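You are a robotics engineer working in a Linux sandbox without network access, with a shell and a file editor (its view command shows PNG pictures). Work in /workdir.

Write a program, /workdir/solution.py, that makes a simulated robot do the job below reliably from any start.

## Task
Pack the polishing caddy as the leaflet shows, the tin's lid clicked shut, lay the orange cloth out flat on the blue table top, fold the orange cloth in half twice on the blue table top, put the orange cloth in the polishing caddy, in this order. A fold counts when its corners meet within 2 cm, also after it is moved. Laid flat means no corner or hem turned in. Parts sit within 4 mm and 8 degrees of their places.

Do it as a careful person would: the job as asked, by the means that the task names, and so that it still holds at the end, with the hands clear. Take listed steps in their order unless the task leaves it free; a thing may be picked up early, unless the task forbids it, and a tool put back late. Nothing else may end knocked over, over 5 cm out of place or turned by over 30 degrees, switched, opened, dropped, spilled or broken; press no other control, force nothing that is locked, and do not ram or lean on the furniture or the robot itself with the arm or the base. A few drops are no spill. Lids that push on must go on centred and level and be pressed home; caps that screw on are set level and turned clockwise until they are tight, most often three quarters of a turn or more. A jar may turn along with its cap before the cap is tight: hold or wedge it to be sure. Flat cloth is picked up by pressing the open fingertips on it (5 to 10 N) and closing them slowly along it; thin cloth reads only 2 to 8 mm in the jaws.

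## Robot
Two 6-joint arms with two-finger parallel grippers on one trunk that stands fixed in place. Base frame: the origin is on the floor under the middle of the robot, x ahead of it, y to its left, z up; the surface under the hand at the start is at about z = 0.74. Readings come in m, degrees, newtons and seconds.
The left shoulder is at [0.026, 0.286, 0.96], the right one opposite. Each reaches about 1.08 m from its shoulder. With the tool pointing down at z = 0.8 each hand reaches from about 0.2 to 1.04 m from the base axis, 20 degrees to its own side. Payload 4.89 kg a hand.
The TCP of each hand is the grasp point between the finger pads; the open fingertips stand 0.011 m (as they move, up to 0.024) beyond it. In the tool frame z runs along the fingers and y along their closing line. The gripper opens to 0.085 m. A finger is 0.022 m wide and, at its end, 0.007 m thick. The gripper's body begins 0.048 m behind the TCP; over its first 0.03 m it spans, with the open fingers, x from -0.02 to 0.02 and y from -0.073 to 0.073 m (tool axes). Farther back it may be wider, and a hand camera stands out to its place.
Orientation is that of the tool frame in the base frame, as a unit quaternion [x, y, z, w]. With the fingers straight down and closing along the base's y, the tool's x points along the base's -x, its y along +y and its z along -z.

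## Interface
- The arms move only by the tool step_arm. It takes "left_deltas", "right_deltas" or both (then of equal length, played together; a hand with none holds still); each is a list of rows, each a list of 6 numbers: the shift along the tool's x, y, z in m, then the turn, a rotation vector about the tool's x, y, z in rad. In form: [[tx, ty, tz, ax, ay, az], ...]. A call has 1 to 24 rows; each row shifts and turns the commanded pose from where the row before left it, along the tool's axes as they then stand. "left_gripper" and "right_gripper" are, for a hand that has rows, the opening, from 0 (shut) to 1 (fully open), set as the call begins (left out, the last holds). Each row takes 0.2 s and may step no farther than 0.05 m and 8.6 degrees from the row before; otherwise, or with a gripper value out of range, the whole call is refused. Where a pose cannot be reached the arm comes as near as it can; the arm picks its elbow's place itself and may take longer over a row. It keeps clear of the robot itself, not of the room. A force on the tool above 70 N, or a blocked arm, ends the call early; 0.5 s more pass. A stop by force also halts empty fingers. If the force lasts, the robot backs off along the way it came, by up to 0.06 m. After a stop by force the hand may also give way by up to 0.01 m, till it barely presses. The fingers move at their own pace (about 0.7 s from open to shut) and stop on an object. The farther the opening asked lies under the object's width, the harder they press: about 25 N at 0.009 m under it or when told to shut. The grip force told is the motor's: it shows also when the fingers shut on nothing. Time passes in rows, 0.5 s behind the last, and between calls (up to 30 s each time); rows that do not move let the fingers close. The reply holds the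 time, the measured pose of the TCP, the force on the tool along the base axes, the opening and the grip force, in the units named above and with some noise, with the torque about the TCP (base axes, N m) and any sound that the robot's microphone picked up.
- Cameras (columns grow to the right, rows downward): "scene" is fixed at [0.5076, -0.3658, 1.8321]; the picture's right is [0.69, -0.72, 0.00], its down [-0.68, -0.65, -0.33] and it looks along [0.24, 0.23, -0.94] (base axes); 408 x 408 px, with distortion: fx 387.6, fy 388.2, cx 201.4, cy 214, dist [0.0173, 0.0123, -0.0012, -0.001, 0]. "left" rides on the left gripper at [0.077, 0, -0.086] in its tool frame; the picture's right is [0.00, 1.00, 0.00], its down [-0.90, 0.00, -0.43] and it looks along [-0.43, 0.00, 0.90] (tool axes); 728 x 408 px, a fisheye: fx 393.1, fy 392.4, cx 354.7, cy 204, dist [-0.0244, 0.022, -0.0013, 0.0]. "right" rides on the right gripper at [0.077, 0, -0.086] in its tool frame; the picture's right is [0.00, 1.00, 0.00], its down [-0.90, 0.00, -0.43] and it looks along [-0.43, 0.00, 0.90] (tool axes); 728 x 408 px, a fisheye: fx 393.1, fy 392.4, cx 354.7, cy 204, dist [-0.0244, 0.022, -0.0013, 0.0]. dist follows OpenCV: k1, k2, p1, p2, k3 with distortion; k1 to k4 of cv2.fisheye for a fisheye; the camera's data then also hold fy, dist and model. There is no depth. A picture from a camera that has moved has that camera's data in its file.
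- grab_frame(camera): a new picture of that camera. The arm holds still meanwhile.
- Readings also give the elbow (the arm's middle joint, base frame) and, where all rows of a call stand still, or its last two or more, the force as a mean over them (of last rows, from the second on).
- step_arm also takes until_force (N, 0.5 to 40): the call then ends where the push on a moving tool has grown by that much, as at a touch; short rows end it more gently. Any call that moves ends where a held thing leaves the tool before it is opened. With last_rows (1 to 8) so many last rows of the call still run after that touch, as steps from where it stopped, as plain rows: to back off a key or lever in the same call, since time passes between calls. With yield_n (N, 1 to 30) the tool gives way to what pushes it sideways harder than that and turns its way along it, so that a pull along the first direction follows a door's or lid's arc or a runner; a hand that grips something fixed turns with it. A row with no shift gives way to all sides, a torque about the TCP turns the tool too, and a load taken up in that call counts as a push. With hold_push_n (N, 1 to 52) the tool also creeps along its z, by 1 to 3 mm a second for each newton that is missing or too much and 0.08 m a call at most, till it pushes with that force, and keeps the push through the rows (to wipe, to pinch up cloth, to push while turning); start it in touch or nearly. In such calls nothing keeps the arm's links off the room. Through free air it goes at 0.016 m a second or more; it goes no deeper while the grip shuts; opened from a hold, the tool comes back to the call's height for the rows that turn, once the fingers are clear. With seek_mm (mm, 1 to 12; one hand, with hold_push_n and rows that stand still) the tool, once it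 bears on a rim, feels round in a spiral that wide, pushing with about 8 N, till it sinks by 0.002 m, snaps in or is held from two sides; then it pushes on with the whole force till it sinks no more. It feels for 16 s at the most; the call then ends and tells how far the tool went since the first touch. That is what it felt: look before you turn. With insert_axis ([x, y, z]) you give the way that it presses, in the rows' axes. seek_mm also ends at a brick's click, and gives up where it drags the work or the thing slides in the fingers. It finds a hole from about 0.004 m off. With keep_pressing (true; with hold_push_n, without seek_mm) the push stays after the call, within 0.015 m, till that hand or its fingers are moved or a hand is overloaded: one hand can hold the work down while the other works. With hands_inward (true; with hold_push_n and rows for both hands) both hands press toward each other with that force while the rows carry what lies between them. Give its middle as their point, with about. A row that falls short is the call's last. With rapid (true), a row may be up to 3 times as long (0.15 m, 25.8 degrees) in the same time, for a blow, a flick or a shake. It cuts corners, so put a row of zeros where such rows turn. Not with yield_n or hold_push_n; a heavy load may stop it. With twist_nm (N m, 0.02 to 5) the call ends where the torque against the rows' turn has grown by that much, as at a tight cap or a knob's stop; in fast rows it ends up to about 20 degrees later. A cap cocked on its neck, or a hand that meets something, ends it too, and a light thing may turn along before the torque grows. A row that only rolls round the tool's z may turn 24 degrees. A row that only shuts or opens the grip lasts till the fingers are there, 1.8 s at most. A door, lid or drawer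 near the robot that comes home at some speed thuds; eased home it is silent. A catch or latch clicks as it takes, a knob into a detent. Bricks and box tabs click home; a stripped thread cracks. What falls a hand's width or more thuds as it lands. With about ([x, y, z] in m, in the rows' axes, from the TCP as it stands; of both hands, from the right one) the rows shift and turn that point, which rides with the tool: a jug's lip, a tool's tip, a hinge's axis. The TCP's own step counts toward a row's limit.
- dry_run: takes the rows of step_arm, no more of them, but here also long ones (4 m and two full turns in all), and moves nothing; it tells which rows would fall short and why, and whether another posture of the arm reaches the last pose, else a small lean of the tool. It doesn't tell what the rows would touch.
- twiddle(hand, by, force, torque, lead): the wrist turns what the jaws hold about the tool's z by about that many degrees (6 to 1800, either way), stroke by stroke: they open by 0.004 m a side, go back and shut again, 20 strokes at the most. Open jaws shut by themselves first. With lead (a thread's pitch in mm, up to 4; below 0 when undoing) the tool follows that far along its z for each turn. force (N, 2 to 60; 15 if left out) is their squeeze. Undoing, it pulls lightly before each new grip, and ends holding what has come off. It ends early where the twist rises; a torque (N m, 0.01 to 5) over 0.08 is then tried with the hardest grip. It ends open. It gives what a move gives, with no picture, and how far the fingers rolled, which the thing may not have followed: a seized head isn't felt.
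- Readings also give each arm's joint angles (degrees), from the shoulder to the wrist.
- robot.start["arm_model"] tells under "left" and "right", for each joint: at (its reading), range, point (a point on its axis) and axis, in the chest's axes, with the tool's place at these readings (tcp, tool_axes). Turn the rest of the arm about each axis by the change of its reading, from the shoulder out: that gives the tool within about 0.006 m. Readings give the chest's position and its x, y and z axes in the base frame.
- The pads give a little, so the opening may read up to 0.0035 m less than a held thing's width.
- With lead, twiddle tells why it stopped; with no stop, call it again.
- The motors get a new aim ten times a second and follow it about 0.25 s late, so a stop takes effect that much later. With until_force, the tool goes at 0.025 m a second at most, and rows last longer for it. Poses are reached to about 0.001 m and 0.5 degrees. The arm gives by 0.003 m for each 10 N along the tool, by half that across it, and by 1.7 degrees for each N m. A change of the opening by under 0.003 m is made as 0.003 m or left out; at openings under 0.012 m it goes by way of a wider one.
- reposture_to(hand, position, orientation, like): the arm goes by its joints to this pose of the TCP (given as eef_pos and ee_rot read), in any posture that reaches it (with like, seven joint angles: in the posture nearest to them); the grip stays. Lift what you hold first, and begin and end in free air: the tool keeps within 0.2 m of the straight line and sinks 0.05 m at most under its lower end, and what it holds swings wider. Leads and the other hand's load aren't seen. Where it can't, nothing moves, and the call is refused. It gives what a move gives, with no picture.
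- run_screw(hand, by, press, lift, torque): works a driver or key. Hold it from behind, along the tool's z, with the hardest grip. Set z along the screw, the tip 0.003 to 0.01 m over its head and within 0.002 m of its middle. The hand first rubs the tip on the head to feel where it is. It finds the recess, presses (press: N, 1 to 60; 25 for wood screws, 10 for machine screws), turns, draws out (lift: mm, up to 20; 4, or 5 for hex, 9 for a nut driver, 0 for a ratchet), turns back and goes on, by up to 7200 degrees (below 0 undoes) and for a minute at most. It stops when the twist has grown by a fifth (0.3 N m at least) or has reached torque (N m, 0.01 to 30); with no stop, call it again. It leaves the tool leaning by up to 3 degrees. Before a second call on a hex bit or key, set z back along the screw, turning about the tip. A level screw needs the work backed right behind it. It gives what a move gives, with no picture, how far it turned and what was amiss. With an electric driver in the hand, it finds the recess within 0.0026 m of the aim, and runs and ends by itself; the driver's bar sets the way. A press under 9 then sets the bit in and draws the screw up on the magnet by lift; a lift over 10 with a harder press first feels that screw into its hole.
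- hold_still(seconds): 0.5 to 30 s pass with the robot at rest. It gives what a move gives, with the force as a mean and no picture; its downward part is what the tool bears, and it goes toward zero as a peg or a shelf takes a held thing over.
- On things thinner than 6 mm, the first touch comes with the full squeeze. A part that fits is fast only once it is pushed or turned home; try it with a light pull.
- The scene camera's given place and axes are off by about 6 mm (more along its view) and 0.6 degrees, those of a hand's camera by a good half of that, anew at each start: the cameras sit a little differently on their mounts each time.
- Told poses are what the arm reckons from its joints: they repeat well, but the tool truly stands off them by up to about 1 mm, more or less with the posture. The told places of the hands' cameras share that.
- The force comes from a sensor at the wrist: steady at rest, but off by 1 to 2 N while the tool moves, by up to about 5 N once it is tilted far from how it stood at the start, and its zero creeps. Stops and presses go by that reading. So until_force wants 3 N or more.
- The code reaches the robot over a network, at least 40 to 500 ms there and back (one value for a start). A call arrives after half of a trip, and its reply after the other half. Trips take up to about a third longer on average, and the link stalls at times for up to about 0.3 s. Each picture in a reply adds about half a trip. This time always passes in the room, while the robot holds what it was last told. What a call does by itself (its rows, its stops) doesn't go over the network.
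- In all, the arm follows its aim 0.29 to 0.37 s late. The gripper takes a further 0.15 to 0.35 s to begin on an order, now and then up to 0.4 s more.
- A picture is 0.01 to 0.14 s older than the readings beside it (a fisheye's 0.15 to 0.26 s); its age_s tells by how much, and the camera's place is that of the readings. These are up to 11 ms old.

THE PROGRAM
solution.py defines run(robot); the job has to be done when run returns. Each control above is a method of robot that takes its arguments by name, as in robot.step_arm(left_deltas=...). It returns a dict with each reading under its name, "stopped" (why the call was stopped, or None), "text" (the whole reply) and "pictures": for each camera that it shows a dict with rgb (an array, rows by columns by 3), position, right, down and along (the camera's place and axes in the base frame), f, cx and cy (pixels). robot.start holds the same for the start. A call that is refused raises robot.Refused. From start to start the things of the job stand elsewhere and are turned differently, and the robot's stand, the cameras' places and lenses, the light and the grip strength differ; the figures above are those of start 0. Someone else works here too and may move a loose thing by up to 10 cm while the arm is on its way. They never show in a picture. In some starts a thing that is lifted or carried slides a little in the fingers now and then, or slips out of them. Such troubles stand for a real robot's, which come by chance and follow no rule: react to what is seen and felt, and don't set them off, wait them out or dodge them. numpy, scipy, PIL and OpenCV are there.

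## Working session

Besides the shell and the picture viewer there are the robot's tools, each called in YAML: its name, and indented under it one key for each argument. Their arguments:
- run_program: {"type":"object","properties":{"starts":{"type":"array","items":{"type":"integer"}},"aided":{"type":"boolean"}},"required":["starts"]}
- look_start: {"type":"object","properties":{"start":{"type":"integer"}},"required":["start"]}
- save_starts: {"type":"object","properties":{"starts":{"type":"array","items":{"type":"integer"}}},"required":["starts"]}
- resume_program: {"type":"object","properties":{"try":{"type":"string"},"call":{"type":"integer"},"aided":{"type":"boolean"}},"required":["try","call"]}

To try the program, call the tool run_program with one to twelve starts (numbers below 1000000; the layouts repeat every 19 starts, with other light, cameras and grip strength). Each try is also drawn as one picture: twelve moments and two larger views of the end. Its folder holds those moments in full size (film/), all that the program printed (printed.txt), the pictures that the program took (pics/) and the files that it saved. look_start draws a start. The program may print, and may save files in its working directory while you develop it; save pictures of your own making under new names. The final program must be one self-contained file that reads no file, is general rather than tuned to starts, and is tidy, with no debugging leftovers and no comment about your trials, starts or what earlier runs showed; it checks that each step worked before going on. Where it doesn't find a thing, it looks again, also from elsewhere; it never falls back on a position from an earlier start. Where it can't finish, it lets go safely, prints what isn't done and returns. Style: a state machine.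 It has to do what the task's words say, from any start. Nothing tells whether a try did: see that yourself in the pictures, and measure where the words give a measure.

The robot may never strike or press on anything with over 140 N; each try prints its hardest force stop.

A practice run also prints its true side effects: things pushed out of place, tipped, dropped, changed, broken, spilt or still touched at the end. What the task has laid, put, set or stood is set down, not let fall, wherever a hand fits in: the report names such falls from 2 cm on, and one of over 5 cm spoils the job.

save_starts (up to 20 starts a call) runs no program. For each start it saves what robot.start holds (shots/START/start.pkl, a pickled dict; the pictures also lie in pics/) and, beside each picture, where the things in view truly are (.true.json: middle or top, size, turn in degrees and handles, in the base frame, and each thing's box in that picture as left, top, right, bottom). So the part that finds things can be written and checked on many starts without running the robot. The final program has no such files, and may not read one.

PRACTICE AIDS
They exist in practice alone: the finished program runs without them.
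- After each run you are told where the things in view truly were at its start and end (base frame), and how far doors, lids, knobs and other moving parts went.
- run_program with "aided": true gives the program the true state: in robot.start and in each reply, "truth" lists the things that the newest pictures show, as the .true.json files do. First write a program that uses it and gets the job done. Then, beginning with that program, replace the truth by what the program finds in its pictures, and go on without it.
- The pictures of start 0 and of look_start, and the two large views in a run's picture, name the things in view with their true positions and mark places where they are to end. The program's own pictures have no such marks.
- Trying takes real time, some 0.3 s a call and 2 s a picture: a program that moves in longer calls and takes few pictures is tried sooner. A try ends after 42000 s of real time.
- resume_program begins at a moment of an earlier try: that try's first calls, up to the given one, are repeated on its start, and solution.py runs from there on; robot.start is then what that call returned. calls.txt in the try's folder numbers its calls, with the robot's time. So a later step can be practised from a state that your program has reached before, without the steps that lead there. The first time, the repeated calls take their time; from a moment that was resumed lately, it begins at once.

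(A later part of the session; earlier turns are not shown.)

```bash
cd /workdir && cat dev/lib2.py dev/cl5.py dev/e11.py; cat mk.py mont.py tools_tab.py an4.py
```

```text
import numpy as np, pickle, time, traceback
from scipy.spatial.transform import Rotation
_f=open('log.txt','w')
def log(*a):
    print(*[np.round(x,4).tolist() if isinstance(x,np.ndarray) else (round(float(x),4) if isinstance(x,float) else x) for x in a],file=_f,flush=True)
X, Y, Z = np.eye(3)
DOWN = np.diag([-1.0, 1.0, -1.0])
TAB=0.74
HANDS = ("left", "right")
FULL = 0.085
def unit(v): return np.asarray(v, float) / np.linalg.norm(v)
def at(v, z): return np.array([v[0], v[1], z], float)
def flat(v): return at(v, 0.0)
def heading(v): return np.degrees(np.arctan2(v[1], v[0]))
def toward(a): return np.array([np.cos(np.radians(a)), np.sin(np.radians(a)), 0.0])
def wrap(a, period=360.0): return (a + period / 2) % period - period / 2
def turn(a): return Rotation.from_euler("z", a, degrees=True).as_matrix()
def tip_reach(width):
    s = width / 0.114 - 0.094
    return 0.0245 - 0.057 * (0.9956 - np.sqrt(1 - s * s))
def axes(pose):
    lean = Rotation.from_rotvec(np.radians([pose[5], -pose[4], 0.0])).as_matrix()
    return lean @ turn(pose[3]) @ DOWN
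def pose_at(point, yaw=0.0, lean=(0.0, 0.0), back=0.0):
    pose = np.array([*point, yaw, lean[0], lean[1]], float)
    pose[:3] -= axes(pose)[:, 2] * back
    return pose
def shifted(pose, by): return np.r_[pose[:3] + by, pose[3:]]
class Short(Exception): pass
class Reach:
    def __init__(s, start, h):
        m = start["arm_model"][h]; p = np.array(m["point"]); n = np.array(m["axis"][1]); tcp = np.array(m["tcp"])
        span = lambda a, b: np.linalg.norm((a - b) - n * ((a - b) @ n))
        s.base = p[0] + start["chest position"]
        s.offset = (p[5] - p[0]) @ n
        s.length = span(p[3], p[1]) + span(p[4], p[3])
        s.link = span(at(p[6], p[5][2]), p[5])
        s.hand = p[5][2] - tcp[2]
    def spare(s, pose):
        x, _, z = axes(pose).T; wrist = pose[:3] - s.hand * z - s.base
        plane = heading(wrist) - np.degrees(np.arcsin(np.clip(s.offset / np.hypot(*wrist[:2]), -1, 1)))
        e = toward(plane); u = unit([-z[2], z @ e])
        back = -u[0] * e - u[1] * Z; roll = np.degrees(np.arctan2(np.cross(x, back) @ z, back @ x)); near = pose[3] - plane
        return s.length - np.hypot(*(np.array([wrist @ e, wrist[2]]) - s.link * u)), near + wrap(roll - near)
class Arms:
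    def __init__(s, robot):
        s.robot = robot; s.last = robot.start; s.n=0
        s.aim = {}
        for h in HANDS: s.aim[h] = s.measured(h)
        s.adrift = set()
    def measured(s, h):
        R = Rotation.from_quat(s.last[h + "_ee_rot"]).as_matrix()
        z = R[:, 2]; side = np.hypot(z[0], z[1])
        lean = z[:2] * np.degrees(np.arctan2(side, -z[2])) / max(side, 1e-9)
        pose = pose_at(s.last[h + "_eef_pos"], 0.0, lean)
        yaw = heading((Rotation.from_rotvec(np.radians([-pose[5], pose[4], 0.0])).as_matrix() @ R @ DOWN)[:, 0])
        near = s.aim[h][3] if h in s.aim else 0.0
        pose[3] = near + wrap(yaw - near)
        return pose
    def force(s, h): return np.array(s.last[h + "_ft_force"])
    def width(s, h): return s.last[h + "_width"]
    def path(s, waypoints, step=0.045, angle=8.0):
        now = {h: s.aim[h] for h in waypoints[0]}; path = {h: [] for h in now}
        for goal in waypoints:
            n = 1
            for h in now:
                d = goal[h] - now[h]
                n = max(n, np.linalg.norm(d[:3]) / step, np.linalg.norm(d[3:]) * 1.04 / angle)
            n = int(np.ceil(n - 1e-6))
            for h in now: path[h] += [now[h] + (goal[h] - now[h]) * k / n for k in range(1, n + 1)]
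            now = goal
        return path
    def rows(s, h, poses):
        rows = []
        for a, b in zip([s.aim[h]] + poses, poses):
            R = axes(a)
            rows.append([*map(float, R.T @ (b - a)[:3]), *map(float, Rotation.from_matrix(R.T @ axes(b)).as_rotvec())])
        return rows
    def move(s, *waypoints, step=0.045, angle=8.0, grip=None, **options):
        path = s.path(waypoints, step, angle)
        for i in range(0, len(next(iter(path.values()))), 24):
            part = {h: p[i:i + 24] for h, p in path.items()}
            args = {h + "_deltas": s.rows(h, p) for h, p in part.items()}
            if grip is not None: args.update({h + "_gripper": float(np.clip(grip / FULL, 0, 1)) for h in part})
            s.last = s.robot.step_arm(**args, **options)
            short = "out of reach" in s.last["text"]
            for h, p in part.items():
                s.aim[h] = p[-1]; seen = s.measured(h); push = s.force(h)
                if short or s.last["stopped"]:
                    s.aim[h] = shifted(seen, -push * 0.0003 * (np.linalg.norm(push) > 3)); s.adrift.add(h)
                elif "hold_push_n" in options:
                    z = axes(seen)[:, 2]
                    s.aim[h] = shifted(p[-1], z * ((seen - p[-1])[:3] @ z - 0.0003 * push @ z)); s.adrift.add(h)
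                elif h in s.adrift and np.linalg.norm(push) < 3:
                    log('sync',h,(seen-s.aim[h]))
                    s.aim[h] = seen; s.adrift.discard(h)
            if short: log('SHORT',s.notes()); raise Short()
            if s.last["stopped"]: log('STOP',s.last['stopped'][:110]); return False
        return True
    def stay(s, hands, rows=1, **options): return s.move(*[{h: s.aim[h] for h in hands}] * rows, **options)
    def nudge(s, hands, by, **options): return s.move({h: shifted(s.aim[h], by) for h in hands}, **options)
    def notes(s): return [l[:200] for l in s.last['text'].split('\n') if not l.startswith(('left_','right_','clock','chest')) and 'joints allow' not in l]
    def st(s,hs,tag=''):
        L=s.last
        for h in hs: log(tag,'t',L['clock'],h[0],L[h+'_eef_pos'],'F',L[h+'_ft_force'],'w',L[h+'_width'],'gf',L[h+'_finger_force'],'tq',L[h+'_ft_torque'],'err',np.round(s.measured(h)-s.aim[h],4),*s.notes())
    def pic(s,cam,tag=''):
        r=s.robot.grab_frame(camera=cam)
        from PIL import Image
        Image.fromarray(r['pictures'][cam]['rgb']).save(f'p{s.n:02d}_{tag}_{cam[0]}.png')
        d=dict(r['pictures'][cam]); d['truth']=things(r); d['reading']={k:v for k,v in s.last.items() if k not in('pictures','truth','text')}
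        pickle.dump(d,open(f'p{s.n:02d}_{tag}_{cam[0]}.pkl','wb')); s.n+=1
        return r
    def cl(s,tag='',cam=None):
        r=s.pic(cam,tag) if cam else s.last
        c=things(r).get('orange cloth')
        if not c: return None,None
        C=np.array(c['own_corners'])
        log(tag,'own',c['own_corners'],'open',c['lies_open'],'top',c['top_z'],'out',[p[:2] for p in c['corners']],'gap',int(1000*max(np.linalg.norm(a-b) for a in C for b in C)))
        return C,np.array(c['corners'])
def things(r):
    return {x['name']+('_top' if 'top' in x else ''):x for x in (r.get('truth') or [])}
def watch(target,az,dist=0.22,el=35):
    pose=pose_at([0,0,0],az,toward(az)[:2]*(90-el-25.5))
    al=toward(az)*np.cos(np.radians(el))-Z*np.sin(np.radians(el))
    pose[:3]=np.array(target)-al*dist-axes(pose)@[0.077,0,-0.086]
    return pose
TIP=0.0245
def yaw_for(cd,near): return near+wrap(heading(cd)-90-near,180)
def pinch(b,sites,w,d,layers,force=6,floor=TAB,sweep=0.0,tag=''):
    """sites: h->(edge point, inward normal, yaw hint)"""
    hs=list(sites); roll=np.degrees(layers*0.001/(w+0.007)); P={}
    for h,(p,n,near) in sites.items():
        P[h]=pose_at(at(p+n*(d-w/2),floor+0.001+layers*0.0005),yaw_for(n,near),n[:2]*roll,tip_reach(w))
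    b.move({h:shifted(p,Z*0.07) for h,p in P.items()},{h:shifted(p,Z*0.02) for h,p in P.items()},{h:shifted(p,Z*0.004) for h,p in P.items()},grip=w)
    b.stay(hs,4,hold_push_n=force); b.st(hs,'press')
    if sweep:
        k=5; prev=w
        for g in np.linspace(w,0,k+1)[1:]:
            b.move({h:shifted(b.aim[h],sites[h][1]*sweep*(prev-g)/2+Z*(tip_reach(g)-tip_reach(prev))) for h in hs},grip=g); prev=g
    else:
        b.nudge(hs,Z*(tip_reach(0)-tip_reach(w))/2,grip=0)
    b.stay(hs,2); b.st(hs,'shut')
    G={}
    for h in hs:
        m=b.measured(h); G[h]=(at(m[:3]+axes(m)[:,2]*TIP,floor+0.002),yaw_for(sites[h][1],sites[h][2]))
    if tag: b.cl(tag); [b.pic(h,tag) for h in hs]
    b.nudge(hs,Z*0.03,step=0.015)
    return G
def holder(G):
    mid=np.mean([g[0] for g in G.values()],0)
    return mid,lambda c,a=0,lean=(0,0):{h:pose_at(c+turn(a)@flat(p-mid),yaw+a,lean,TIP) for h,(p,yaw) in G.items()}
def release(b,hs,back,w=0.03,away=0.03):
    Yd={h:axes(b.aim[h])[:,1]*np.sign(axes(b.aim[h])[:,1]@back) for h in hs}
    b.move(*[{h:shifted(b.aim[h],Yd[h]*w/2*min(1,(k+1)/3)) for h in hs} for k in range(5)],grip=w)
    b.move({h:shifted(b.aim[h],-back*away+Z*0.02) for h in hs},{h:shifted(b.aim[h],-back*(away+0.01)+Z*0.08) for h in hs},step=0.015)
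def look(b,c,tag,az=90):
    b.move({'left':pose_at([c[0]-0.02,c[1]+0.03,0.93]),'right':watch([c[0],c[1],0.75],az,0.34,25)},grip=0.085)
    b.pic('right',tag); return b.cl(tag,'left')
def lay_flat(b,T,x0,y0,off=0.015):
    C=np.array(T['orange cloth']['own_corners'])
    A,D=C[0],C[3]; u=unit(flat(D-A)); v=unit(flat(C[1]-A)); d=0.032
    G=pinch(b,{'right':(A+u*off,v,0),'left':(D-u*off,v,0)},0.04,d,0.5)
    mid,hold=holder(G); a=90-heading(u); L=0.308-d
    xe=x0+d; hang=np.array([xe+L+0.03,y0,TAB+L+0.03]); c1=at(mid+v*0.07,TAB+0.27)
    b.move(hold(c1),*[hold(c1+(hang-c1)*t,a*t,(28*t,0)) for t in np.linspace(0,1,13)[1:]],step=0.03); b.st(HANDS,'hang')
    b.move(*[hold(np.array([xe+0.03*h/L+h*h/L,y0,TAB+0.008+h]),a,(28,0)) for h in np.linspace(L,0,18)],step=0.035)
    release(b,HANDS,X)
    return b.cl('flat')
def lay(b,G,end,m,L,tilt0,tilt1,a=0,drag=0.04,h0=0.012,hmin=0):
    mid,hold=holder(G)
    b.move(hold(end+m*(L+drag+0.02)+Z*(L+0.035),a,m[:2]*tilt0),step=0.025)
    b.stay(list(G),2)
    b.move(hold(end+m*(L+drag)+Z*(L+0.004),a,m[:2]*tilt0),*[hold(end+m*(drag*(h/L)**3+h*h/L)+Z*(h0+h*(1-h0/L)),a,m[:2]*(tilt1+(tilt0-tilt1)*(h-hmin)/(L-hmin))) for h in np.linspace(L,hmin,14)[1:]],step=0.025)
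def goto(b,goal,**k):
    for _ in range(4):
        if b.move(goal,**k): return
def pose_of(point,R,near,back=0.0):
    z=R[:,2]; side=np.hypot(z[0],z[1]); lean=z[:2]*np.degrees(np.arctan2(side,-z[2]))/max(side,1e-9)
    yaw=heading((Rotation.from_rotvec(np.radians([-lean[1],lean[0],0.0])).as_matrix()@R@DOWN)[:,0])
    return pose_at(point,near+wrap(yaw-near),lean,back)
def fold1(b,C,x0,yr):
    e=unit(flat(C[2]+C[3]-C[0]-C[1])); n=np.cross(e,Z); ins=0.015; dl=-0.005; w=0.05
    S={'right':((C[0]+C[1])/2+e*ins+n*dl,n,90),'left':((C[2]+C[3])/2-e*ins+n*dl,n,90)}
    G=pinch(b,S,w,w/2,0,force=8)
    mid,hold=holder(G); L=0.156-w/2
    b.move(hold(mid+Z*(L+0.04)),step=0.025); b.st(HANDS,'up1'); b.cl('up1')
    lay(b,G,np.array([x0+0.157,yr+L,TAB]),-Y,L,10,30,a=-heading(e),h0=0.012); b.st(HANDS,'over1')
    release(b,HANDS,-Y,away=0.01)
    b.move({'right':pose_at([x0-0.02,yr-0.14,0.90],100,(0,20)),'left':pose_at([x0+0.14,yr+0.10,0.95],30)},grip=0.085)
    b.move({'right':pose_at([x0-0.064,yr-0.12,0.85],130,(0,55)),'left':pose_at([x0+0.14,yr+0.08,0.95],0)})
    return b.cl('fold1','left')
def slide(b,p,yaw,by,a,force,top):
    P=pose_at(at(p,top),yaw,back=tip_reach(FULL))
    b.move({'left':shifted(P,Z*0.06)},{'left':shifted(P,Z*0.015)},{'left':shifted(P,Z*0.003)},grip=FULL)
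    b.stay(['left'],4,hold_push_n=force); b.st(['left'],'press')
    Q=b.aim['left']; goal=shifted(Q,by); goal[3]+=a
    b.move({'left':goal},{'left':goal},step=0.012,angle=6,hold_push_n=force); b.st(['left'],'slid')
    b.nudge(['left'],Z*0.06,step=0.02)
def ends(C,O):
    O=O[np.argsort(O[:,0])]; N=O[:2][np.argsort(O[:2,1])]; F=O[2:][np.argsort(O[2:,1])]
    return N,F
def fold2(b,C,O,xf,force,over,tilt,depth,H,zend,ex):
    N,F=ends(C,O); a=-heading(flat(C[2]+C[3]-C[0]-C[1])); e=toward(-a)
    p=N.mean(0)+e*0.08
    slide(b,p,-a,X*(xf-over+0.08-p[0])+Y*(0.16-p[1]),a,force,TAB+0.005)
    b.move({'left':pose_at([xf+0.06,p[1],0.95],0)})
    C,O=b.cl('slid','left'); N,F=ends(C,O)
    near=(C[0]+C[1])/2; far=(C[2]+C[3])/2; xg=xf-0.024; w=0.07
    sg={'right':1,'left':-1}; yaw0={'right':180,'left':0}
    p0={'right':np.array([xg,near[1]+depth,TAB-0.002]),'left':np.array([xg,N[1,1]-depth,TAB-0.002])}
    hem=0.018 if abs(xg-near[0]-0.018)>0.01 else xg-near[0]
    hem=np.hypot(xg-near[0],0); log('hem',hem,N,F)
    p1={'right':np.array([far[0]-hem+ex,far[1]+depth,TAB+zend])}
    p1['left']=p1['right']+(p0['left']-p0['right'])*[-1,1,1]
    P=lambda h,p,t=0:pose_at(p,yaw0[h]-sg[h]*180*t,(0,sg[h]*tilt),TIP)
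    b.move({h:P(h,p0[h]-sg[h]*Y*0.07+Z*0.10) for h in HANDS},{h:P(h,p0[h]-sg[h]*Y*0.06) for h in HANDS},grip=w)
    b.pic('right','pre2')
    b.move({h:P(h,p0[h]) for h in HANDS},step=0.015); b.st(HANDS,'in2')
    b.stay(HANDS,4,grip=0); b.st(HANDS,'shut'); b.cl('shut2','right'); b.pic('left','shut2')
    W=[]
    for t in np.linspace(0,1,25)[1:]:
        s=(1-np.cos(np.pi*t))/2; s=0.5*s+0.5*t
        W.append({h:P(h,p0[h]+(p1[h]-p0[h])*s+Z*H*np.sin(np.pi*t)**0.8*(t<1),t) for h in HANDS} if t<1 else {h:P(h,p1[h],1) for h in HANDS})
    b.move(*W[:12],angle=8.5); b.st(HANDS,'up2'); b.cl('mid2')
    b.move(*W[12:],angle=8.5); b.st(HANDS,'over2'); b.cl('over2','right')
    n={h:axes(b.aim[h])[:,1]*np.sign(axes(b.aim[h])[2,1]) for h in HANDS}
    b.move(*[{h:shifted(b.aim[h],n[h]*0.006) for h in HANDS}]*3,grip=0.02); b.cl('open2')
    b.move({h:shifted(b.aim[h],-sg[h]*Y*(depth+0.02)) for h in HANDS},step=0.012); b.cl('out2')
    b.move({h:shifted(b.aim[h],-sg[h]*Y*0.02+Z*0.09) for h in HANDS})
    c=(p0['right']+p0['left'])/2+X*0.21
    b.move({'left':pose_at(at(c+Y*0.1,0.93),120,(0,-20)),'right':pose_at([xf+0.1,near[1]-0.10,0.86],0,(0,55))},{'left':pose_at(at(c,0.93),45),'right':pose_at([xf+0.05,near[1]-0.10,0.86],0,(0,55))},grip=FULL)
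    return b.cl('fold2','left')
def carry(b,C,O,xf,force,over,depth,hang,tilt1,h0):
    k=C.mean(0); i=np.argmin(np.linalg.norm(O-k,axis=1)); c=O.mean(0)
    a=wrap(-135-heading(k-c)); ye=O[:,1].min()
    kk=turn(a)@flat(k-c); goal=np.array([xf-over,ye,0])-kk
    slide(b,c,-a/2,flat(goal-c),a,force,TAB+0.010)
    b.move({'left':pose_at([xf+0.06,goal[1],0.93],0)})
    C,O=b.cl('twisted','left'); k=C.mean(0); c=O.mean(0)
    b.move({'left':watch([xf+0.03,k[1]-0.1,0.78],-90,0.40,25)})
    p=np.array([xf-0.024,k[1]+depth,TAB+0.001]); P=pose_at(p,0,(0,55),TIP)
    b.move({'right':shifted(P,-Y*0.07+Z*0.10)},{'right':shifted(P,-Y*0.06)},grip=0.075)
    b.move({'right':P},step=0.015); b.st(['right'],'in3')
    b.stay(['right'],4,grip=0); b.st(['right'],'shut'); b.cl('shut3','right')
    d=unit(flat(c-k)); L=float((c+(c-k)-p)@d); ax=np.cross(Z,d)
    def hold(q,a,bend,tilt):
        R=turn(a)@Rotation.from_rotvec(ax*np.radians(bend)).as_matrix()@axes(pose_at(p,0,(0,tilt)))
        return {'right':pose_of(q,R,a,TIP)}
    b.move(*[hold(p+d*L*0.7*t*t+Z*(L+0.06)*t,0,hang*t,55) for t in np.linspace(0,1,10)[1:]]); b.st(['right'],'up3'); b.cl('up3','left')
    K=things(b.pic('scene','precarry')).get('polishing caddy'); ky=K['yaw']; tc=at(K['centre'],0.744)+turn(ky)@[0,-0.034,0]
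    opts=[wrap(ky+45+90*j-heading(d)) for j in range(4)]
    opts=[a for a in opts if abs(wrap(a-90-(ky+90)))>45]
    RR=Reach(b.robot.start,'right')
    spare=lambda a:RR.spare(hold(at(tc-turn(a)@flat(c-p)+turn(a)@d*(L+0.015),TAB+L+0.13),a,hang,55)['right'])[0]
    a=min(opts,key=lambda a:abs(wrap(a+45))+1000*(spare(a)<0.015)+2000*(abs(a+25)>70)); m=turn(a)@d; log('carry',0,0,ky,a,L)
    end=tc-turn(a)@flat(c-p); drag=0.015
    top=b.aim['right'][:3]+axes(b.aim['right'])[:,2]*TIP; q0=at(top,TAB+L+0.13); q1=at(end+m*(L+drag),TAB+L+0.13)
    b.move(*[hold(q0+(q1-q0)*t,a*t,hang,55) for t in np.linspace(0,1,6)])
    b.move(hold(at(q1,TAB+L+0.03),a,hang,55)); b.stay(['right'],2); b.cl('hang3')
    b.move(*[hold(end+m*(drag*(h/L)**3+h*h/L)+Z*(h0+h*(1-h0/L)),a,hang*h/L,tilt1+(55-tilt1)*h/L) for h in np.linspace(L,0,16)],step=0.025)
    b.st(['right'],'over3'); b.cl('over3')
    A=axes(b.aim['right']); n=A[:,1]*np.sign(A[2,1]); u=unit(flat(A[:,2]))
    b.move(*[{'right':shifted(b.aim['right'],n*0.008)}]*3,grip=0.025); b.cl('open3')
    b.move({'right':shifted(b.aim['right'],-u*(depth+0.008)+Z*0.012)},step=0.01); b.st(['right'],'out3')
    b.nudge(['right'],-u*0.01+Z*0.08,step=0.02)
    b.move({'right':pose_at(at(tc,0.95)-toward(a)*0.02,a)},grip=0.085)
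    C,O=b.cl('end','right'); log('tray',[np.round(turn(-ky)@(o-tc),3).tolist() for o in O])
VAR=[((4,.042,55,.022,.11,.019,0),(4,.044,.022,30,40,.025)),
((7,.042,55,.022,.09,.019,0),(7,.044,.022,0,40,.025)),
((4,.042,55,.016,.11,.019,0),(4,.044,.028,30,40,.025)),
((7,.042,60,.022,.13,.022,0),(7,.044,.028,15,40,.025)),
((2.5,.042,55,.028,.11,.019,0),(2.5,.044,.022,0,40,.025)),
((4,.046,55,.022,.07,.019,0),(4,.048,.022,40,45,.025)),
((4,.038,55,.022,.11,.016,0),(10,.040,.022,15,45,.025)),
((10,.042,50,.022,.11,.016,0),(4,.044,.028,30,35,.02)),
((4,.042,55,.022,.09,.019,.005),(7,.044,.018,40,40,.02)),
((4,.042,60,.016,.09,.022,0),(4,.044,.022,15,30,.02)),
((7,.046,55,.028,.11,.019,.005),(7,.048,.028,0,40,.025)),
((4,.042,45,.022,.11,.015,0),(4,.044,.022,40,40,.025))]
def run(robot):
    try: go(robot)
    except Exception: log(traceback.format_exc()[-600:])
def go(robot):
    b=Arms(robot); k=KEYS[round(float(robot.start['pictures']['scene']['position'].sum()),4)]
    V=VAR[k]; log(k,V); T0=things(robot.start); xf=T0['blue table top_top']['top'][0]-0.39; x0=xf+0.04
    C,O=lay_flat(b,T0,x0,0.0)
    if np.linalg.norm(C[1]-C[2])<0.27 or np.linalg.norm(C[0]-C[2])<0.39: return
    C,O=fold1(b,C,x0,0.02)
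    C,O=fold2(b,C,O,xf,*V[0])
    if max(np.linalg.norm(a-c) for a in C for c in C)>0.08: return
    carry(b,C,O,xf,*V[1])
import sys,pickle
S=[int(x) for x in sys.argv[1].split(',')]
K={round(float(pickle.load(open(f'shots/{s}/start.pkl','rb'))['pictures']['scene']['position'].sum()),4):i for i,s in enumerate(S)}
assert len(K)==len(S)
open('solution.py','w').write(''.join(open(f).read() for f in sys.argv[2:])+f'\nKEYS={K}\n')
import sys,numpy as np,cv2
from PIL import Image
def mont(files,out,cols=2,scale=1.0,gamma=1.0):
    ims=[]
    for f in files:
        im=np.array(Image.open(f).convert('RGB')) if isinstance(f,str) else f
        im=(255*(im/255.)**gamma).astype(np.uint8)
        if scale!=1: im=cv2.resize(im,None,fx=scale,fy=scale,interpolation=cv2.INTER_CUBIC if scale>1 else cv2.INTER_AREA)
        if isinstance(f,str): cv2.putText(im,f.split('/')[-1][:-4],(4,14),0,0.5,(255,0,255),1)
        ims.append(im)
    H=max(i.shape[0] for i in ims);W=max(i.shape[1] for i in ims)
    ims=[np.pad(i,((0,H-i.shape[0]),(0,W-i.shape[1]),(0,0))) for i in ims]
    while len(ims)%cols: ims.append(np.zeros_like(ims[0]))
    Image.fromarray(np.vstack([np.hstack(ims[i:i+cols]) for i in range(0,len(ims),cols)])).save(out)
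if __name__=='__main__':
    mont(sys.argv[4:],'tmp/m.png',int(sys.argv[1]),float(sys.argv[2]),float(sys.argv[3]))
import pickle, numpy as np, json
def truth(s):
    T={}
    for c in ['scene','left','right']:
        for t in json.load(open(f'shots/{s}/pics/000_{c}.true.json'))['things']:
            T[t['name']+('_top' if 'top' in t else '')]=t
    return T
if __name__=='__main__':
  for s in range(19):
    T=truth(s)
    f=lambda n:('%.2f,%.2f'%tuple(T[n]['centre'][:2]) if n in T else '--')
    c=np.array(T['orange cloth']['own_corners'])
    print(s,'tab',T['blue table top_top']['top'][:2],T['blue table top_top']['yaw'],'cad',f('polishing caddy'),T['polishing caddy']['yaw'],'leaf',f('caddy leaflet'),T.get('caddy leaflet',{}).get('yaw'),'|',*[f(n) for n in ['wax tin','wax tin lid','polish bottle','tire shine bottle','glass cleaner bottle']],'| cl',c[0,:2],(c[1:,:2]-c[0,:2]).round(3).tolist(),T['orange cloth']['lies_open'], [k for k in T if k not in ('wax tin','wax tin lid','polish bottle','tire shine bottle','glass cleaner bottle','polishing caddy','polishing caddy_top','caddy leaflet','orange cloth','blue table top_top')])
import sys,glob,re,ast,numpy as np
for f in sorted(glob.glob(f'runs/{sys.argv[1]}_start*/log.txt'),key=lambda f:int(re.search(r'start(\d+)',f)[1])):
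    s=re.search(r'start(\d+)',f)[1]
    if sys.argv[2]!='all' and s not in sys.argv[2].split(','): continue
    L=open(f).read().split('\n'); print('#',s,L[0].replace(' ',''))
    for l in L:
        m=re.match(r'(\w+) own (\[\[.*?\]\]) open (\S+) top (\S+) out (\[\[.*?\]\]) gap (\d+)',l)
        if m and m[1] in sys.argv[3:]:
            C=np.array(ast.literal_eval(m[2]))*1000-[0,0,740]; O=np.array(ast.literal_eval(m[5]))*1000
            print('  %-8s'%m[1],' '.join('%d,%d,%d'%tuple(np.round(c)) for c in C),'| out',' '.join('%d,%d'%tuple(np.round(o)) for o in O),'h',round(float(m[4])*1000-740),'gap',m[6])
```

```bash
cd /workdir && ls runs; ls runs/017_start7; cat dev/fake2.py tmp/t2.py; python3 -c "
import pickle
d=pickle.load(open('runs/017_start7/p00_survey_l.pkl','rb'))
for k,v in d.items():
    if k not in('all',): print(k,v)
"
```

```text
002_start1
003_start0
004_start10
004_start16
004_start18
004_start3
006_start111
006_start130
006_start149
006_start16
006_start168
006_start187
006_start206
006_start225
006_start35
006_start54
006_start73
006_start92
007_start111
007_start130
007_start149
007_start16
007_start168
007_start187
007_start206
007_start225
007_start35
007_start54
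007_start73
007_start92
008_start111
008_start130
008_start149
008_start16
008_start168
008_start187
008_start206
008_start225
008_start35
008_start54
008_start73
008_start92
009_start111
009_start130
009_start149
009_start16
009_start168
009_start187
009_start206
009_start225
009_start35
009_start54
009_start73
009_start92
010_start111
010_start130
010_start149
010_start16
010_start168
010_start187
010_start206
010_start225
010_start35
010_start54
010_start73
010_start92
011_start111
011_start130
011_start149
011_start16
011_start168
011_start187
011_start206
011_start225
011_start35
011_start54
011_start73
011_start92
012_start111
012_start130
012_start149
012_start16
012_start168
012_start187
012_start206
012_start225
012_start35
012_start54
012_start73
012_start92
013_start111
013_start130
013_start149
013_start16
013_start168
013_start187
013_start206
013_start225
013_start35
013_start54
013_start73
013_start92
014_start111
014_start130
014_start149
014_start16
014_start168
014_start187
014_start206
014_start225
014_start35
014_start54
014_start73
014_start92
015_start111
015_start130
015_start149
015_start16
015_start168
015_start187
015_start206
015_start225
015_start35
015_start54
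015_start73
015_start92
016_start2
017_start0
017_start1
017_start10
017_start11
017_start12
017_start14
017_start17
017_start2
017_start3
017_start4
017_start5
017_start7
calls.txt
film
film.png
log.txt
p00_survey_l.pkl
p00_survey_l.png
p01_survey_r.pkl
p01_survey_r.png
p02_survey_l.pkl
p02_survey_l.png
p03_survey_r.pkl
p03_survey_r.png
p04_survey_l.pkl
p04_survey_l.png
p05_survey_r.pkl
p05_survey_r.png
p06_survey_s.pkl
p06_survey_s.png
p07_pick_r.pkl
p07_pick_r.png
p08_insert_r.pkl
p08_insert_r.png
p09_insert_r.pkl
p09_insert_r.png
p10_pick_l.pkl
p10_pick_l.png
p11_set_down_l.pkl
p11_set_down_l.png
p12_set_down_l.pkl
p12_set_down_l.png
p13_pick_r.pkl
p13_pick_r.png
p14_insert_r.pkl
p14_insert_r.png
p15_insert_r.pkl
p15_insert_r.png
p16_pick_r.pkl
p16_pick_r.png
p17_insert_r.pkl
p17_insert_r.png
p18_insert_r.pkl
p18_insert_r.png
p19_pick_r.pkl
p19_pick_r.png
p20_insert_r.pkl
p20_insert_r.png
p21_insert_r.pkl
p21_insert_r.png
p22_pick_l.pkl
p22_pick_l.png
p23_set_down_l.pkl
p23_set_down_l.png
p24_set_down_l.pkl
p24_set_down_l.png
p25_pick_r.pkl
p25_pick_r.png
p26_insert_r.pkl
p26_insert_r.png
p27_insert_r.pkl
p27_insert_r.png
p28_run_r.pkl
p28_run_r.png
p29_run_s.pkl
p29_run_s.png
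pics
printed.txt
solution.py
"""Kinematic stand-in with parts that follow the hand."""
import sys,pickle,json,os,copy,numpy as np
from scipy.spatial.transform import Rotation as R
sys.path.insert(0,'/workdir')
from tools_tab import truth
class Fake:
    class Refused(Exception): pass
    def __init__(s,n):
        os.chdir('/workdir'); s.start=pickle.load(open(f'shots/{n}/start.pkl','rb')); s.T=truth(n); s.start['truth']=copy.deepcopy(list(s.T.values())); os.makedirs('/workdir/tmp/f',exist_ok=True); os.chdir('/workdir/tmp/f')
        s.st=dict(s.start); s.t=0; s.held={}
    def step_arm(s,**k):
        s.st=dict(s.st); n=0; stop=None; slow=0
        for h in('left','right'):
            if h+'_deltas' not in k: continue
            p=np.array(s.st[h+'_eef_pos']); Q=R.from_quat(s.st[h+'_ee_rot']); rows=k[h+'_deltas']; n=len(rows); assert 1<=n<=24
            if h+'_gripper' in k:
                w=k[h+'_gripper']*0.085; s.held.pop(h,None)
                for nm,t in s.T.items():
                    if ('tin' in nm or 'bottle' in nm) and np.linalg.norm(np.array(t['centre'])-p)<0.035 and w<t['size'][0]: s.held[h]=(nm,Q.inv().apply(np.array(t['centre'])-p)); w=t['size'][0]-0.001; break
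                s.st[h+'_width']=w
            for r in rows:
                assert np.linalg.norm(r[:3])<=0.05 and np.degrees(np.linalg.norm(r[3:]))<=8.6,r
                p=p+Q.apply(r[:3]); Q=Q*R.from_rotvec(r[3:]); slow+=max(0.2,np.linalg.norm(r[:3])/0.025)
            if 'until_force' in k and h in s.held: p[2]+=0.008 if p[1]<-0.15 else 0.012; stop='touch'
            s.st[h+'_eef_pos']=p.round(4); s.st[h+'_ee_rot']=Q.as_quat()
            if h in s.held: s.T[s.held[h][0]]['centre']=(p+Q.apply(s.held[h][1])).round(4).tolist()
        s.t+=(slow if 'until_force' in k else n*0.2)+0.8; s.st['clock']=round(s.t,1); s.st['stopped']=stop; s.st['text']=''; s.st['truth']=copy.deepcopy(list(s.T.values()))
        return s.st
    def grab_frame(s,camera): s.t+=0.4; return {'pictures':s.start['pictures'],'truth':copy.deepcopy(list(s.T.values())),'text':'','stopped':None}
    def hold_still(s,seconds): return s.st
import sys,time; sys.path.insert(0,'/workdir/dev')
from fake2 import *
for n in map(int,sys.argv[1].split(',')):
    f=Fake(n); g={}; exec(open('/workdir/solution.py').read(),g); t=time.time(); g['run'](f); L=open('log.txt').read().split('\n')
    print(n,L[0],'sim',round(f.t),'cpu',round(time.time()-t),[(l.split()[1][0],l.split('(')[-1].replace(' ','')[-11:]) for l in L if l.startswith('pick')],[l for l in L if l.startswith('travel') and (float(l.split()[4])<0.012 or float(l.split()[5])<0.005)], L[-4:] if 'Traceback' in ''.join(L) or 'Error' in ''.join(L) or 'Trouble' in ''.join(L) else '')
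position [0.483  0.2796 1.1053]
right [-1.8e-03  1.0e+00 -4.0e-04]
down [0.9035 0.0018 0.4285]
along [ 4.285e-01  4.000e-04 -9.035e-01]
f 393.1
cx 354.7
cy 204.0
fy 392.4
dist [-0.0244  0.022  -0.0013  0.    ]
model fisheye
age_s 0.193
truth {'polishing caddy': {'name': 'polishing caddy', 'centre': [0.816, -0.272, 0.755], 'size': [0.22, 0.281, 0.03], 'yaw': 93.0, 'tilt': 0, 'foot_top_z': [0.74, 0.77]}, 'wax tin': {'name': 'wax tin', 'centre': [0.689, 0.354, 0.757], 'size': [0.054, 0.054, 0.034], 'yaw': 40.0, 'tilt': 0, 'foot_top_z': [0.74, 0.774]}, 'polish bottle': {'name': 'polish bottle', 'centre': [0.654, 0.226, 0.788], 'size': [0.038, 0.038, 0.096], 'yaw': -63.0, 'tilt': 0, 'foot_top_z': [0.74, 0.836]}, 'tire shine bottle': {'name': 'tire shine bottle', 'centre': [0.58, 0.271, 0.783], 'size': [0.032, 0.032, 0.086], 'yaw': -178.0, 'tilt': 0, 'foot_top_z': [0.74, 0.826]}, 'glass cleaner bottle': {'name': 'glass cleaner bottle', 'centre': [0.825, 0.342, 0.778], 'size': [0.026, 0.026, 0.076], 'yaw': 75.0, 'tilt': 0, 'foot_top_z': [0.74, 0.816]}, 'wax tin lid': {'name': 'wax tin lid', 'centre': [1.017, 0.191, 0.746], 'size': [0.056, 0.056, 0.013], 'yaw': 154.0, 'tilt': 0, 'foot_top_z': [0.74, 0.753]}, 'orange cloth': {'name': 'orange cloth', 'centre': [0.732, 0.031, 0.743], 'corners': [[0.586, 0.132, 0.741], [0.636, -0.171, 0.747], [0.894, 0.072, 0.757], [0.891, 0.176, 0.741]], 'top_z': 0.763, 'own_corners': [[0.586, 0.132, 0.741], [0.636, -0.171, 0.747], [0.706, 0.122, 0.742], [0.891, 0.176, 0.741]], 'lies_open': 0.64}, 'blue table top_top': {'name': 'blue table top', 'top': [0.91, -0.02, 0.74], 'size': [1.38, 0.78], 'yaw': -90.0}, 'polishing caddy_top': {'name': 'polishing caddy', 'top': [0.85, -0.27, 0.744], 'size': [0.21, 0.202], 'yaw': 93.0}}
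reading {'stopped': None, 'clock': 1.3, 'left_eef_pos': [0.5602, 0.2798, 1.0193], 'left_ee_rot': [0.0, 1.0, -0.001, -0.002], 'left_ft_force': [-0.2, -0.9, -0.2], 'left_ft_torque': [0.11, -0.03, 0.0], 'left_width': 0.0852, 'left_finger_force': 0.0, 'left_joint angles': [0.7, 4.1, 0.0, 104.1, 108.0, 89.9, 0.7], 'left_elbow': [0.0901, 0.413, 1.384], 'right_eef_pos': [0.5595, -0.3299, 1.0196], 'right_ee_rot': [0.0, 1.0, 0.0, 0.002], 'right_ft_force': [-0.4, 0.5, 0.1], 'right_ft_torque': [-0.07, -0.05, 0.0], 'right_width': 0.0852, 'right_finger_force': 0.0, 'right_joint angles': [-5.1, 2.2, 0.0, 106.1, 108.6, 90.0, -5.1], 'right_elbow': [0.0769, -0.414, 1.3849], "left joints allow a turn about the tool's z of": [170.0, -170.0], "right joints allow a turn about the tool's z of": [180.0, -170.0], 'chest position': [0.0002, 0.0, 0.9598], 'chest axes': [[1.0, -0.0001, -0.0001], [0.0001, 1.0, 0.0001], [0.0001, -0.0001, 1.0]]}
```

```bash
cd /workdir && python3 an4.py 015 all fold1 slid shut2 over2 fold2 twisted end; ls runs/015_start16
```

```text
# 16 0((4,0.042,55,0.022,0.11,0.019,0),(4,0.044,0.022,30,40,0.025))
  fold1    506,14,1 505,12,6 826,7,2 822,17,1 | out 515,164 505,12 826,7 831,164 h 16 gap 321
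  slid     439,87,-29 438,85,-28 739,66,2 737,77,1 | out 438,85 739,66 753,223 434,235 h 17 gap 303
  shut2    433,108,-8 436,106,-5 737,64,2 735,75,1 | out 426,99 737,64 752,221 435,234 h 19 gap 307
  over2    687,89,16 744,88,56 730,62,2 729,73,1 | out 589,74 730,62 755,218 613,234 h 56 gap 69
  fold2    704,81,12 764,81,12 730,62,2 729,73,1 | out 590,74 764,81 755,218 614,234 h 39 gap 60
  twisted  434,69,9 469,20,12 440,43,-3 450,48,-1 | out 416,183 469,20 593,79 553,215 h 37 gap 60
  end      904,-370,8 644,-320,27 632,-331,10 636,-330,7 | out 632,-331 645,-449 904,-370 904,-370 h 57 gap 274
# 35 1((7,0.042,55,0.022,0.09,0.019,0),(7,0.044,0.022,0,40,0.025))
  fold1    507,10,2 507,12,3 826,10,1 826,22,1 | out 513,165 507,10 826,10 831,168 h 17 gap 319
  slid     438,82,-27 437,83,-26 740,64,1 740,76,1 | out 437,83 740,64 755,221 435,236 h 18 gap 304
  shut2    438,105,-3 433,110,-5 735,61,1 739,74,1 | out 449,87 735,61 752,216 436,231 h 18 gap 308
  over2    740,95,22 741,99,19 741,61,1 740,74,1 | out 610,223 600,57 741,61 752,216 h 44 gap 42
  fold2    746,72,17 753,79,14 740,60,1 739,74,1 | out 610,223 599,57 740,60 756,213 h 34 gap 26
  twisted  427,56,-20 439,40,-19 434,64,-35 441,64,-24 | out 424,204 439,40 566,45 578,191 h 32 gap 29
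  end      723,-305,14 712,-332,7 726,-311,5 726,-323,5 | out 723,-305 716,-456 856,-467 865,-302 h 35 gap 29
# 54 2((4,0.042,55,0.016,0.11,0.019,0),(4,0.044,0.028,30,40,0.025))
  fold1    509,12,4 506,13,7 824,7,2 825,18,1 | out 514,166 506,13 824,7 832,165 h 16 gap 319
  slid     440,81,-23 438,81,-23 744,64,2 744,75,1 | out 438,81 744,64 758,221 438,233 h 17 gap 307
  shut2    440,99,-1 439,100,-1 742,64,2 744,74,1 | out 427,97 742,64 757,221 439,230 h 17 gap 306
  over2    738,91,36 738,91,36 745,64,2 747,75,1 | out 613,219 605,60 745,64 755,221 h 50 gap 43
  fold2    745,71,13 752,82,14 745,64,3 747,75,1 | out 612,219 604,60 745,64 755,220 h 36 gap 22
  twisted  430,48,-4 446,37,11 432,37,-8 442,37,-5 | out 409,182 432,37 587,49 566,193 h 28 gap 24
  end      704,-339,13 700,-358,17 686,-349,6 686,-354,6 | out 686,-349 739,-496 886,-432 825,-285 h 24 gap 24
# 73 3((7,0.042,60,0.022,0.13,0.022,0),(7,0.044,0.028,15,40,0.025))
  fold1    509,10,3 507,12,4 825,8,4 826,16,2 | out 516,167 509,10 825,8 832,166 h 17 gap 319
  slid     443,81,-29 439,83,-28 739,68,5 739,76,3 | out 439,83 739,68 752,226 444,238 h 17 gap 302
  shut2    442,103,-1 439,103,-1 715,74,4 718,83,3 | out 431,218 438,89 715,74 721,233 h 27 gap 279
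  over2    739,93,24 740,93,24 715,74,3 718,83,2 | out 594,221 593,69 752,93 754,212 h 46 gap 37
  fold2    781,125,7 784,136,12 715,75,4 718,83,3 | out 594,222 608,71 781,125 747,268 h 35 gap 92
# 92 4((2.5,0.042,55,0.028,0.11,0.019,0),(2.5,0.044,0.022,0,40,0.025))
  fold1    505,16,2 504,17,3 823,7,2 822,17,1 | out 504,17 823,7 831,165 515,170 h 17 gap 319
  slid     489,27,2 487,28,4 807,6,3 807,16,1 | out 487,28 807,6 823,163 504,183 h 17 gap 320
  shut2    489,27,2 487,28,4 807,6,3 807,16,1 | out 487,28 807,6 823,163 504,183 h 17 gap 320
  over2    489,27,2 487,28,4 807,6,3 807,16,1 | out 487,28 807,6 823,163 504,183 h 17 gap 320
  fold2    489,27,4 489,29,5 809,13,6 807,17,4 | out 489,27 809,13 822,173 504,184 h 17 gap 320
# 111 5((4,0.046,55,0.022,0.07,0.019,0),(4,0.048,0.022,40,45,0.025))
  fold1    505,14,1 506,11,7 826,8,3 821,17,1 | out 514,162 506,11 826,8 831,166 h 17 gap 321
  slid     438,90,-34 436,87,-31 735,63,3 732,72,1 | out 436,87 735,63 752,220 432,237 h 18 gap 301
  shut2    430,111,-8 440,113,-3 733,62,2 730,71,1 | out 434,101 733,62 750,219 434,235 h 19 gap 307
  over2    738,97,24 727,92,18 737,62,3 733,71,1 | out 596,61 737,62 750,219 608,223 h 46 gap 40
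  fold2    742,78,5 730,80,10 736,62,2 733,71,1 | out 595,62 736,62 750,218 608,223 h 33 gap 20
  twisted  431,47,-7 457,31,15 453,8,2 461,15,1 | out 419,161 453,8 604,53 558,187 h 34 gap 45
  end      983,-328,5 726,-348,20 685,-343,7 688,-350,5 | out 685,-343 744,-490 980,-342 983,-328 h 60 gap 298
# 130 6((4,0.038,55,0.022,0.11,0.016,0),(10,0.04,0.022,15,45,0.025))
  fold1    507,11,1 506,11,3 826,8,3 822,17,1 | out 514,165 507,11 826,8 831,167 h 16 gap 320
  slid     437,80,-17 436,80,-16 748,64,3 745,72,1 | out 436,80 748,64 761,222 441,233 h 18 gap 312
  shut2    434,98,3 428,86,11 745,64,4 743,72,2 | out 428,86 745,64 757,222 439,227 h 18 gap 317
  over2    751,87,20 751,75,28 747,64,4 745,73,2 | out 614,216 605,61 747,64 756,222 h 43 gap 28
  fold2    752,71,6 752,67,5 747,64,3 745,73,1 | out 614,216 605,61 752,67 756,222 h 34 gap 10
  twisted  439,47,-4 441,38,-5 431,65,-7 439,67,-6 | out 422,203 441,38 588,62 572,202 h 36 gap 29
  end      694,-344,6 689,-348,5 711,-330,6 719,-333,5 | out 689,-348 737,-489 881,-432 818,-296 h 31 gap 33
# 149 7((10,0.042,50,0.022,0.11,0.016,0),(4,0.044,0.028,30,35,0.02))
  fold1    506,15,1 506,12,2 826,8,2 823,17,1 | out 515,163 506,12 826,8 831,167 h 16 gap 320
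  slid     439,85,-28 438,83,-26 740,65,2 738,74,1 | out 438,83 740,65 753,224 434,234 h 18 gap 303
  shut2    433,110,-4 434,109,-2 732,62,2 733,73,1 | out 425,101 732,62 748,219 434,229 h 23 gap 302
  over2    742,98,27 741,96,27 736,63,1 735,75,1 | out 605,224 608,59 736,63 745,220 h 51 gap 44
  fold2    760,76,8 769,77,16 736,63,2 735,75,1 | out 606,225 608,59 769,77 765,216 h 28 gap 38
  twisted  458,14,10 473,3,17 445,28,2 456,33,1 | out 401,154 479,-2 594,52 554,204 h 22 gap 40
  end      695,-339,12 683,-358,20 706,-331,6 707,-339,5 | out 683,-358 752,-478 892,-417 822,-266 h 35 gap 38
# 168 8((4,0.042,55,0.022,0.09,0.019,0.005),(7,0.044,0.018,40,40,0.02))
  fold1    508,13,2 508,12,7 827,9,3 825,17,1 | out 515,164 508,12 827,9 832,169 h 16 gap 319
  slid     440,85,-26 438,84,-25 740,67,3 739,75,1 | out 434,234 438,84 740,67 753,227 h 18 gap 303
  shut2    440,107,-2 439,108,-2 718,56,3 717,64,1 | out 426,107 718,56 741,214 435,233 h 22 gap 283
  over2    741,94,21 742,94,21 718,56,3 717,64,1 | out 593,64 718,56 746,221 616,224 h 46 gap 48
  fold2    760,85,3 757,80,12 718,56,3 717,64,1 | out 616,224 593,64 764,87 761,225 h 41 gap 51
  twisted  447,45,-10 436,44,-9 431,83,-38 438,85,-34 | out 402,198 436,44 580,68 554,212 h 42 gap 49
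  end      706,-329,7 711,-330,6 822,-476,6 822,-440,5 | out 706,-329 743,-480 925,-432 912,-374 h 57 gap 187
# 187 9((4,0.042,60,0.016,0.09,0.022,0),(4,0.044,0.022,15,30,0.02))
  fold1    508,14,1 509,12,6 829,7,2 825,19,1 | out 516,164 509,12 829,7 833,164 h 16 gap 321
  slid     440,86,-28 437,84,-26 740,65,2 737,76,1 | out 437,84 740,65 754,222 434,234 h 17 gap 304
  shut2    432,102,-1 438,102,1 740,65,2 737,77,1 | out 436,88 740,65 754,222 435,236 h 17 gap 310
  over2    741,93,22 737,88,22 744,65,1 740,77,1 | out 600,225 603,61 744,65 753,221 h 48 gap 35
  fold2    755,81,15 755,84,13 744,65,2 740,77,1 | out 600,224 603,61 744,65 751,228 h 29 gap 24
  twisted  448,30,4 454,21,11 435,32,-6 445,37,-3 | out 414,171 443,24 589,45 571,199 h 28 gap 27
  end      704,-332,9 696,-340,15 702,-324,7 709,-331,5 | out 699,-328 728,-478 881,-448 835,-285 h 30 gap 18
# 206 10((7,0.046,55,0.028,0.11,0.019,0.005),(7,0.048,0.028,0,40,0.025))
  fold1    505,13,2 505,12,7 824,7,2 822,17,1 | out 514,164 505,13 824,7 831,163 h 16 gap 319
  slid     440,85,-33 438,84,-30 736,68,2 734,78,1 | out 438,84 736,68 750,224 435,240 h 17 gap 300
  shut2    428,116,-6 433,116,-2 732,67,2 730,77,1 | out 420,109 732,67 748,223 433,227 h 18 gap 308
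  over2    751,109,21 746,105,21 736,68,2 733,78,1 | out 609,223 600,62 736,68 744,224 h 49 gap 47
  fold2    764,79,9 771,78,10 736,68,3 733,78,1 | out 609,223 600,62 771,78 764,221 h 30 gap 39
  twisted  444,53,-22 439,46,-24 440,78,-33 443,81,-26 | out 431,213 439,46 568,54 563,211 h 28 gap 35
  end      744,-321,5 746,-322,5 851,-332,5 876,-335,13 | out 711,-441 938,-455 962,-377 735,-310 h 57 gap 132
# 225 11((4,0.042,45,0.022,0.11,0.015,0),(4,0.044,0.022,40,40,0.025))
  fold1    510,11,4 508,13,5 824,8,18 823,20,10 | out 517,167 510,11 824,8 833,166 h 18 gap 316
  slid     439,78,-23 438,80,-22 743,66,18 743,78,10 | out 439,78 743,66 758,222 443,234 h 18 gap 307
  shut2    434,101,-1 425,92,8 726,63,15 725,74,3 | out 425,92 726,63 739,221 440,220 h 29 gap 302
  over2    750,93,17 752,83,25 729,62,12 727,73,1 | out 599,218 597,58 752,83 739,220 h 34 gap 37
  fold2    751,79,5 760,75,1 729,61,3 729,71,1 | out 598,218 595,58 760,75 743,222 h 27 gap 34
  twisted  446,31,0 452,16,-1 436,43,-9 447,47,-12 | out 418,180 452,16 589,65 559,209 h 27 gap 33
  end      698,-329,7 684,-339,5 709,-322,7 715,-325,5 | out 684,-339 735,-480 885,-432 826,-284 h 29 gap 34
calls.txt
film
film.png
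log.txt
p00_fold1_l.pkl
p00_fold1_l.png
p01_slid_l.pkl
p01_slid_l.png
p02_pre2_r.pkl
p02_pre2_r.png
p03_shut2_r.pkl
p03_shut2_r.png
p04_shut2_l.pkl
p04_shut2_l.png
p05_over2_r.pkl
p05_over2_r.png
p06_fold2_l.pkl
p06_fold2_l.png
p07_twisted_l.pkl
p07_twisted_l.png
p08_shut3_r.pkl
p08_shut3_r.png
p09_up3_l.pkl
p09_up3_l.png
p10_precarry_s.pkl
p10_precarry_s.png
p11_end_r.pkl
p11_end_r.png
pics
printed.txt
solution.py
```

```bash
cd /workdir && R=runs/015_start130 && python3 mont.py 3 0.8 1 $R/p00*l.png $R/p01*l.png $R/p02*r.png $R/p03*r.png $R/p04*l.png $R/p05*r.png $R/p06*l.png $R/p07*l.png $R/p08*r.png $R/p09*l.png $R/p10*.png $R/p11*.png
```

```text
(no output)
```

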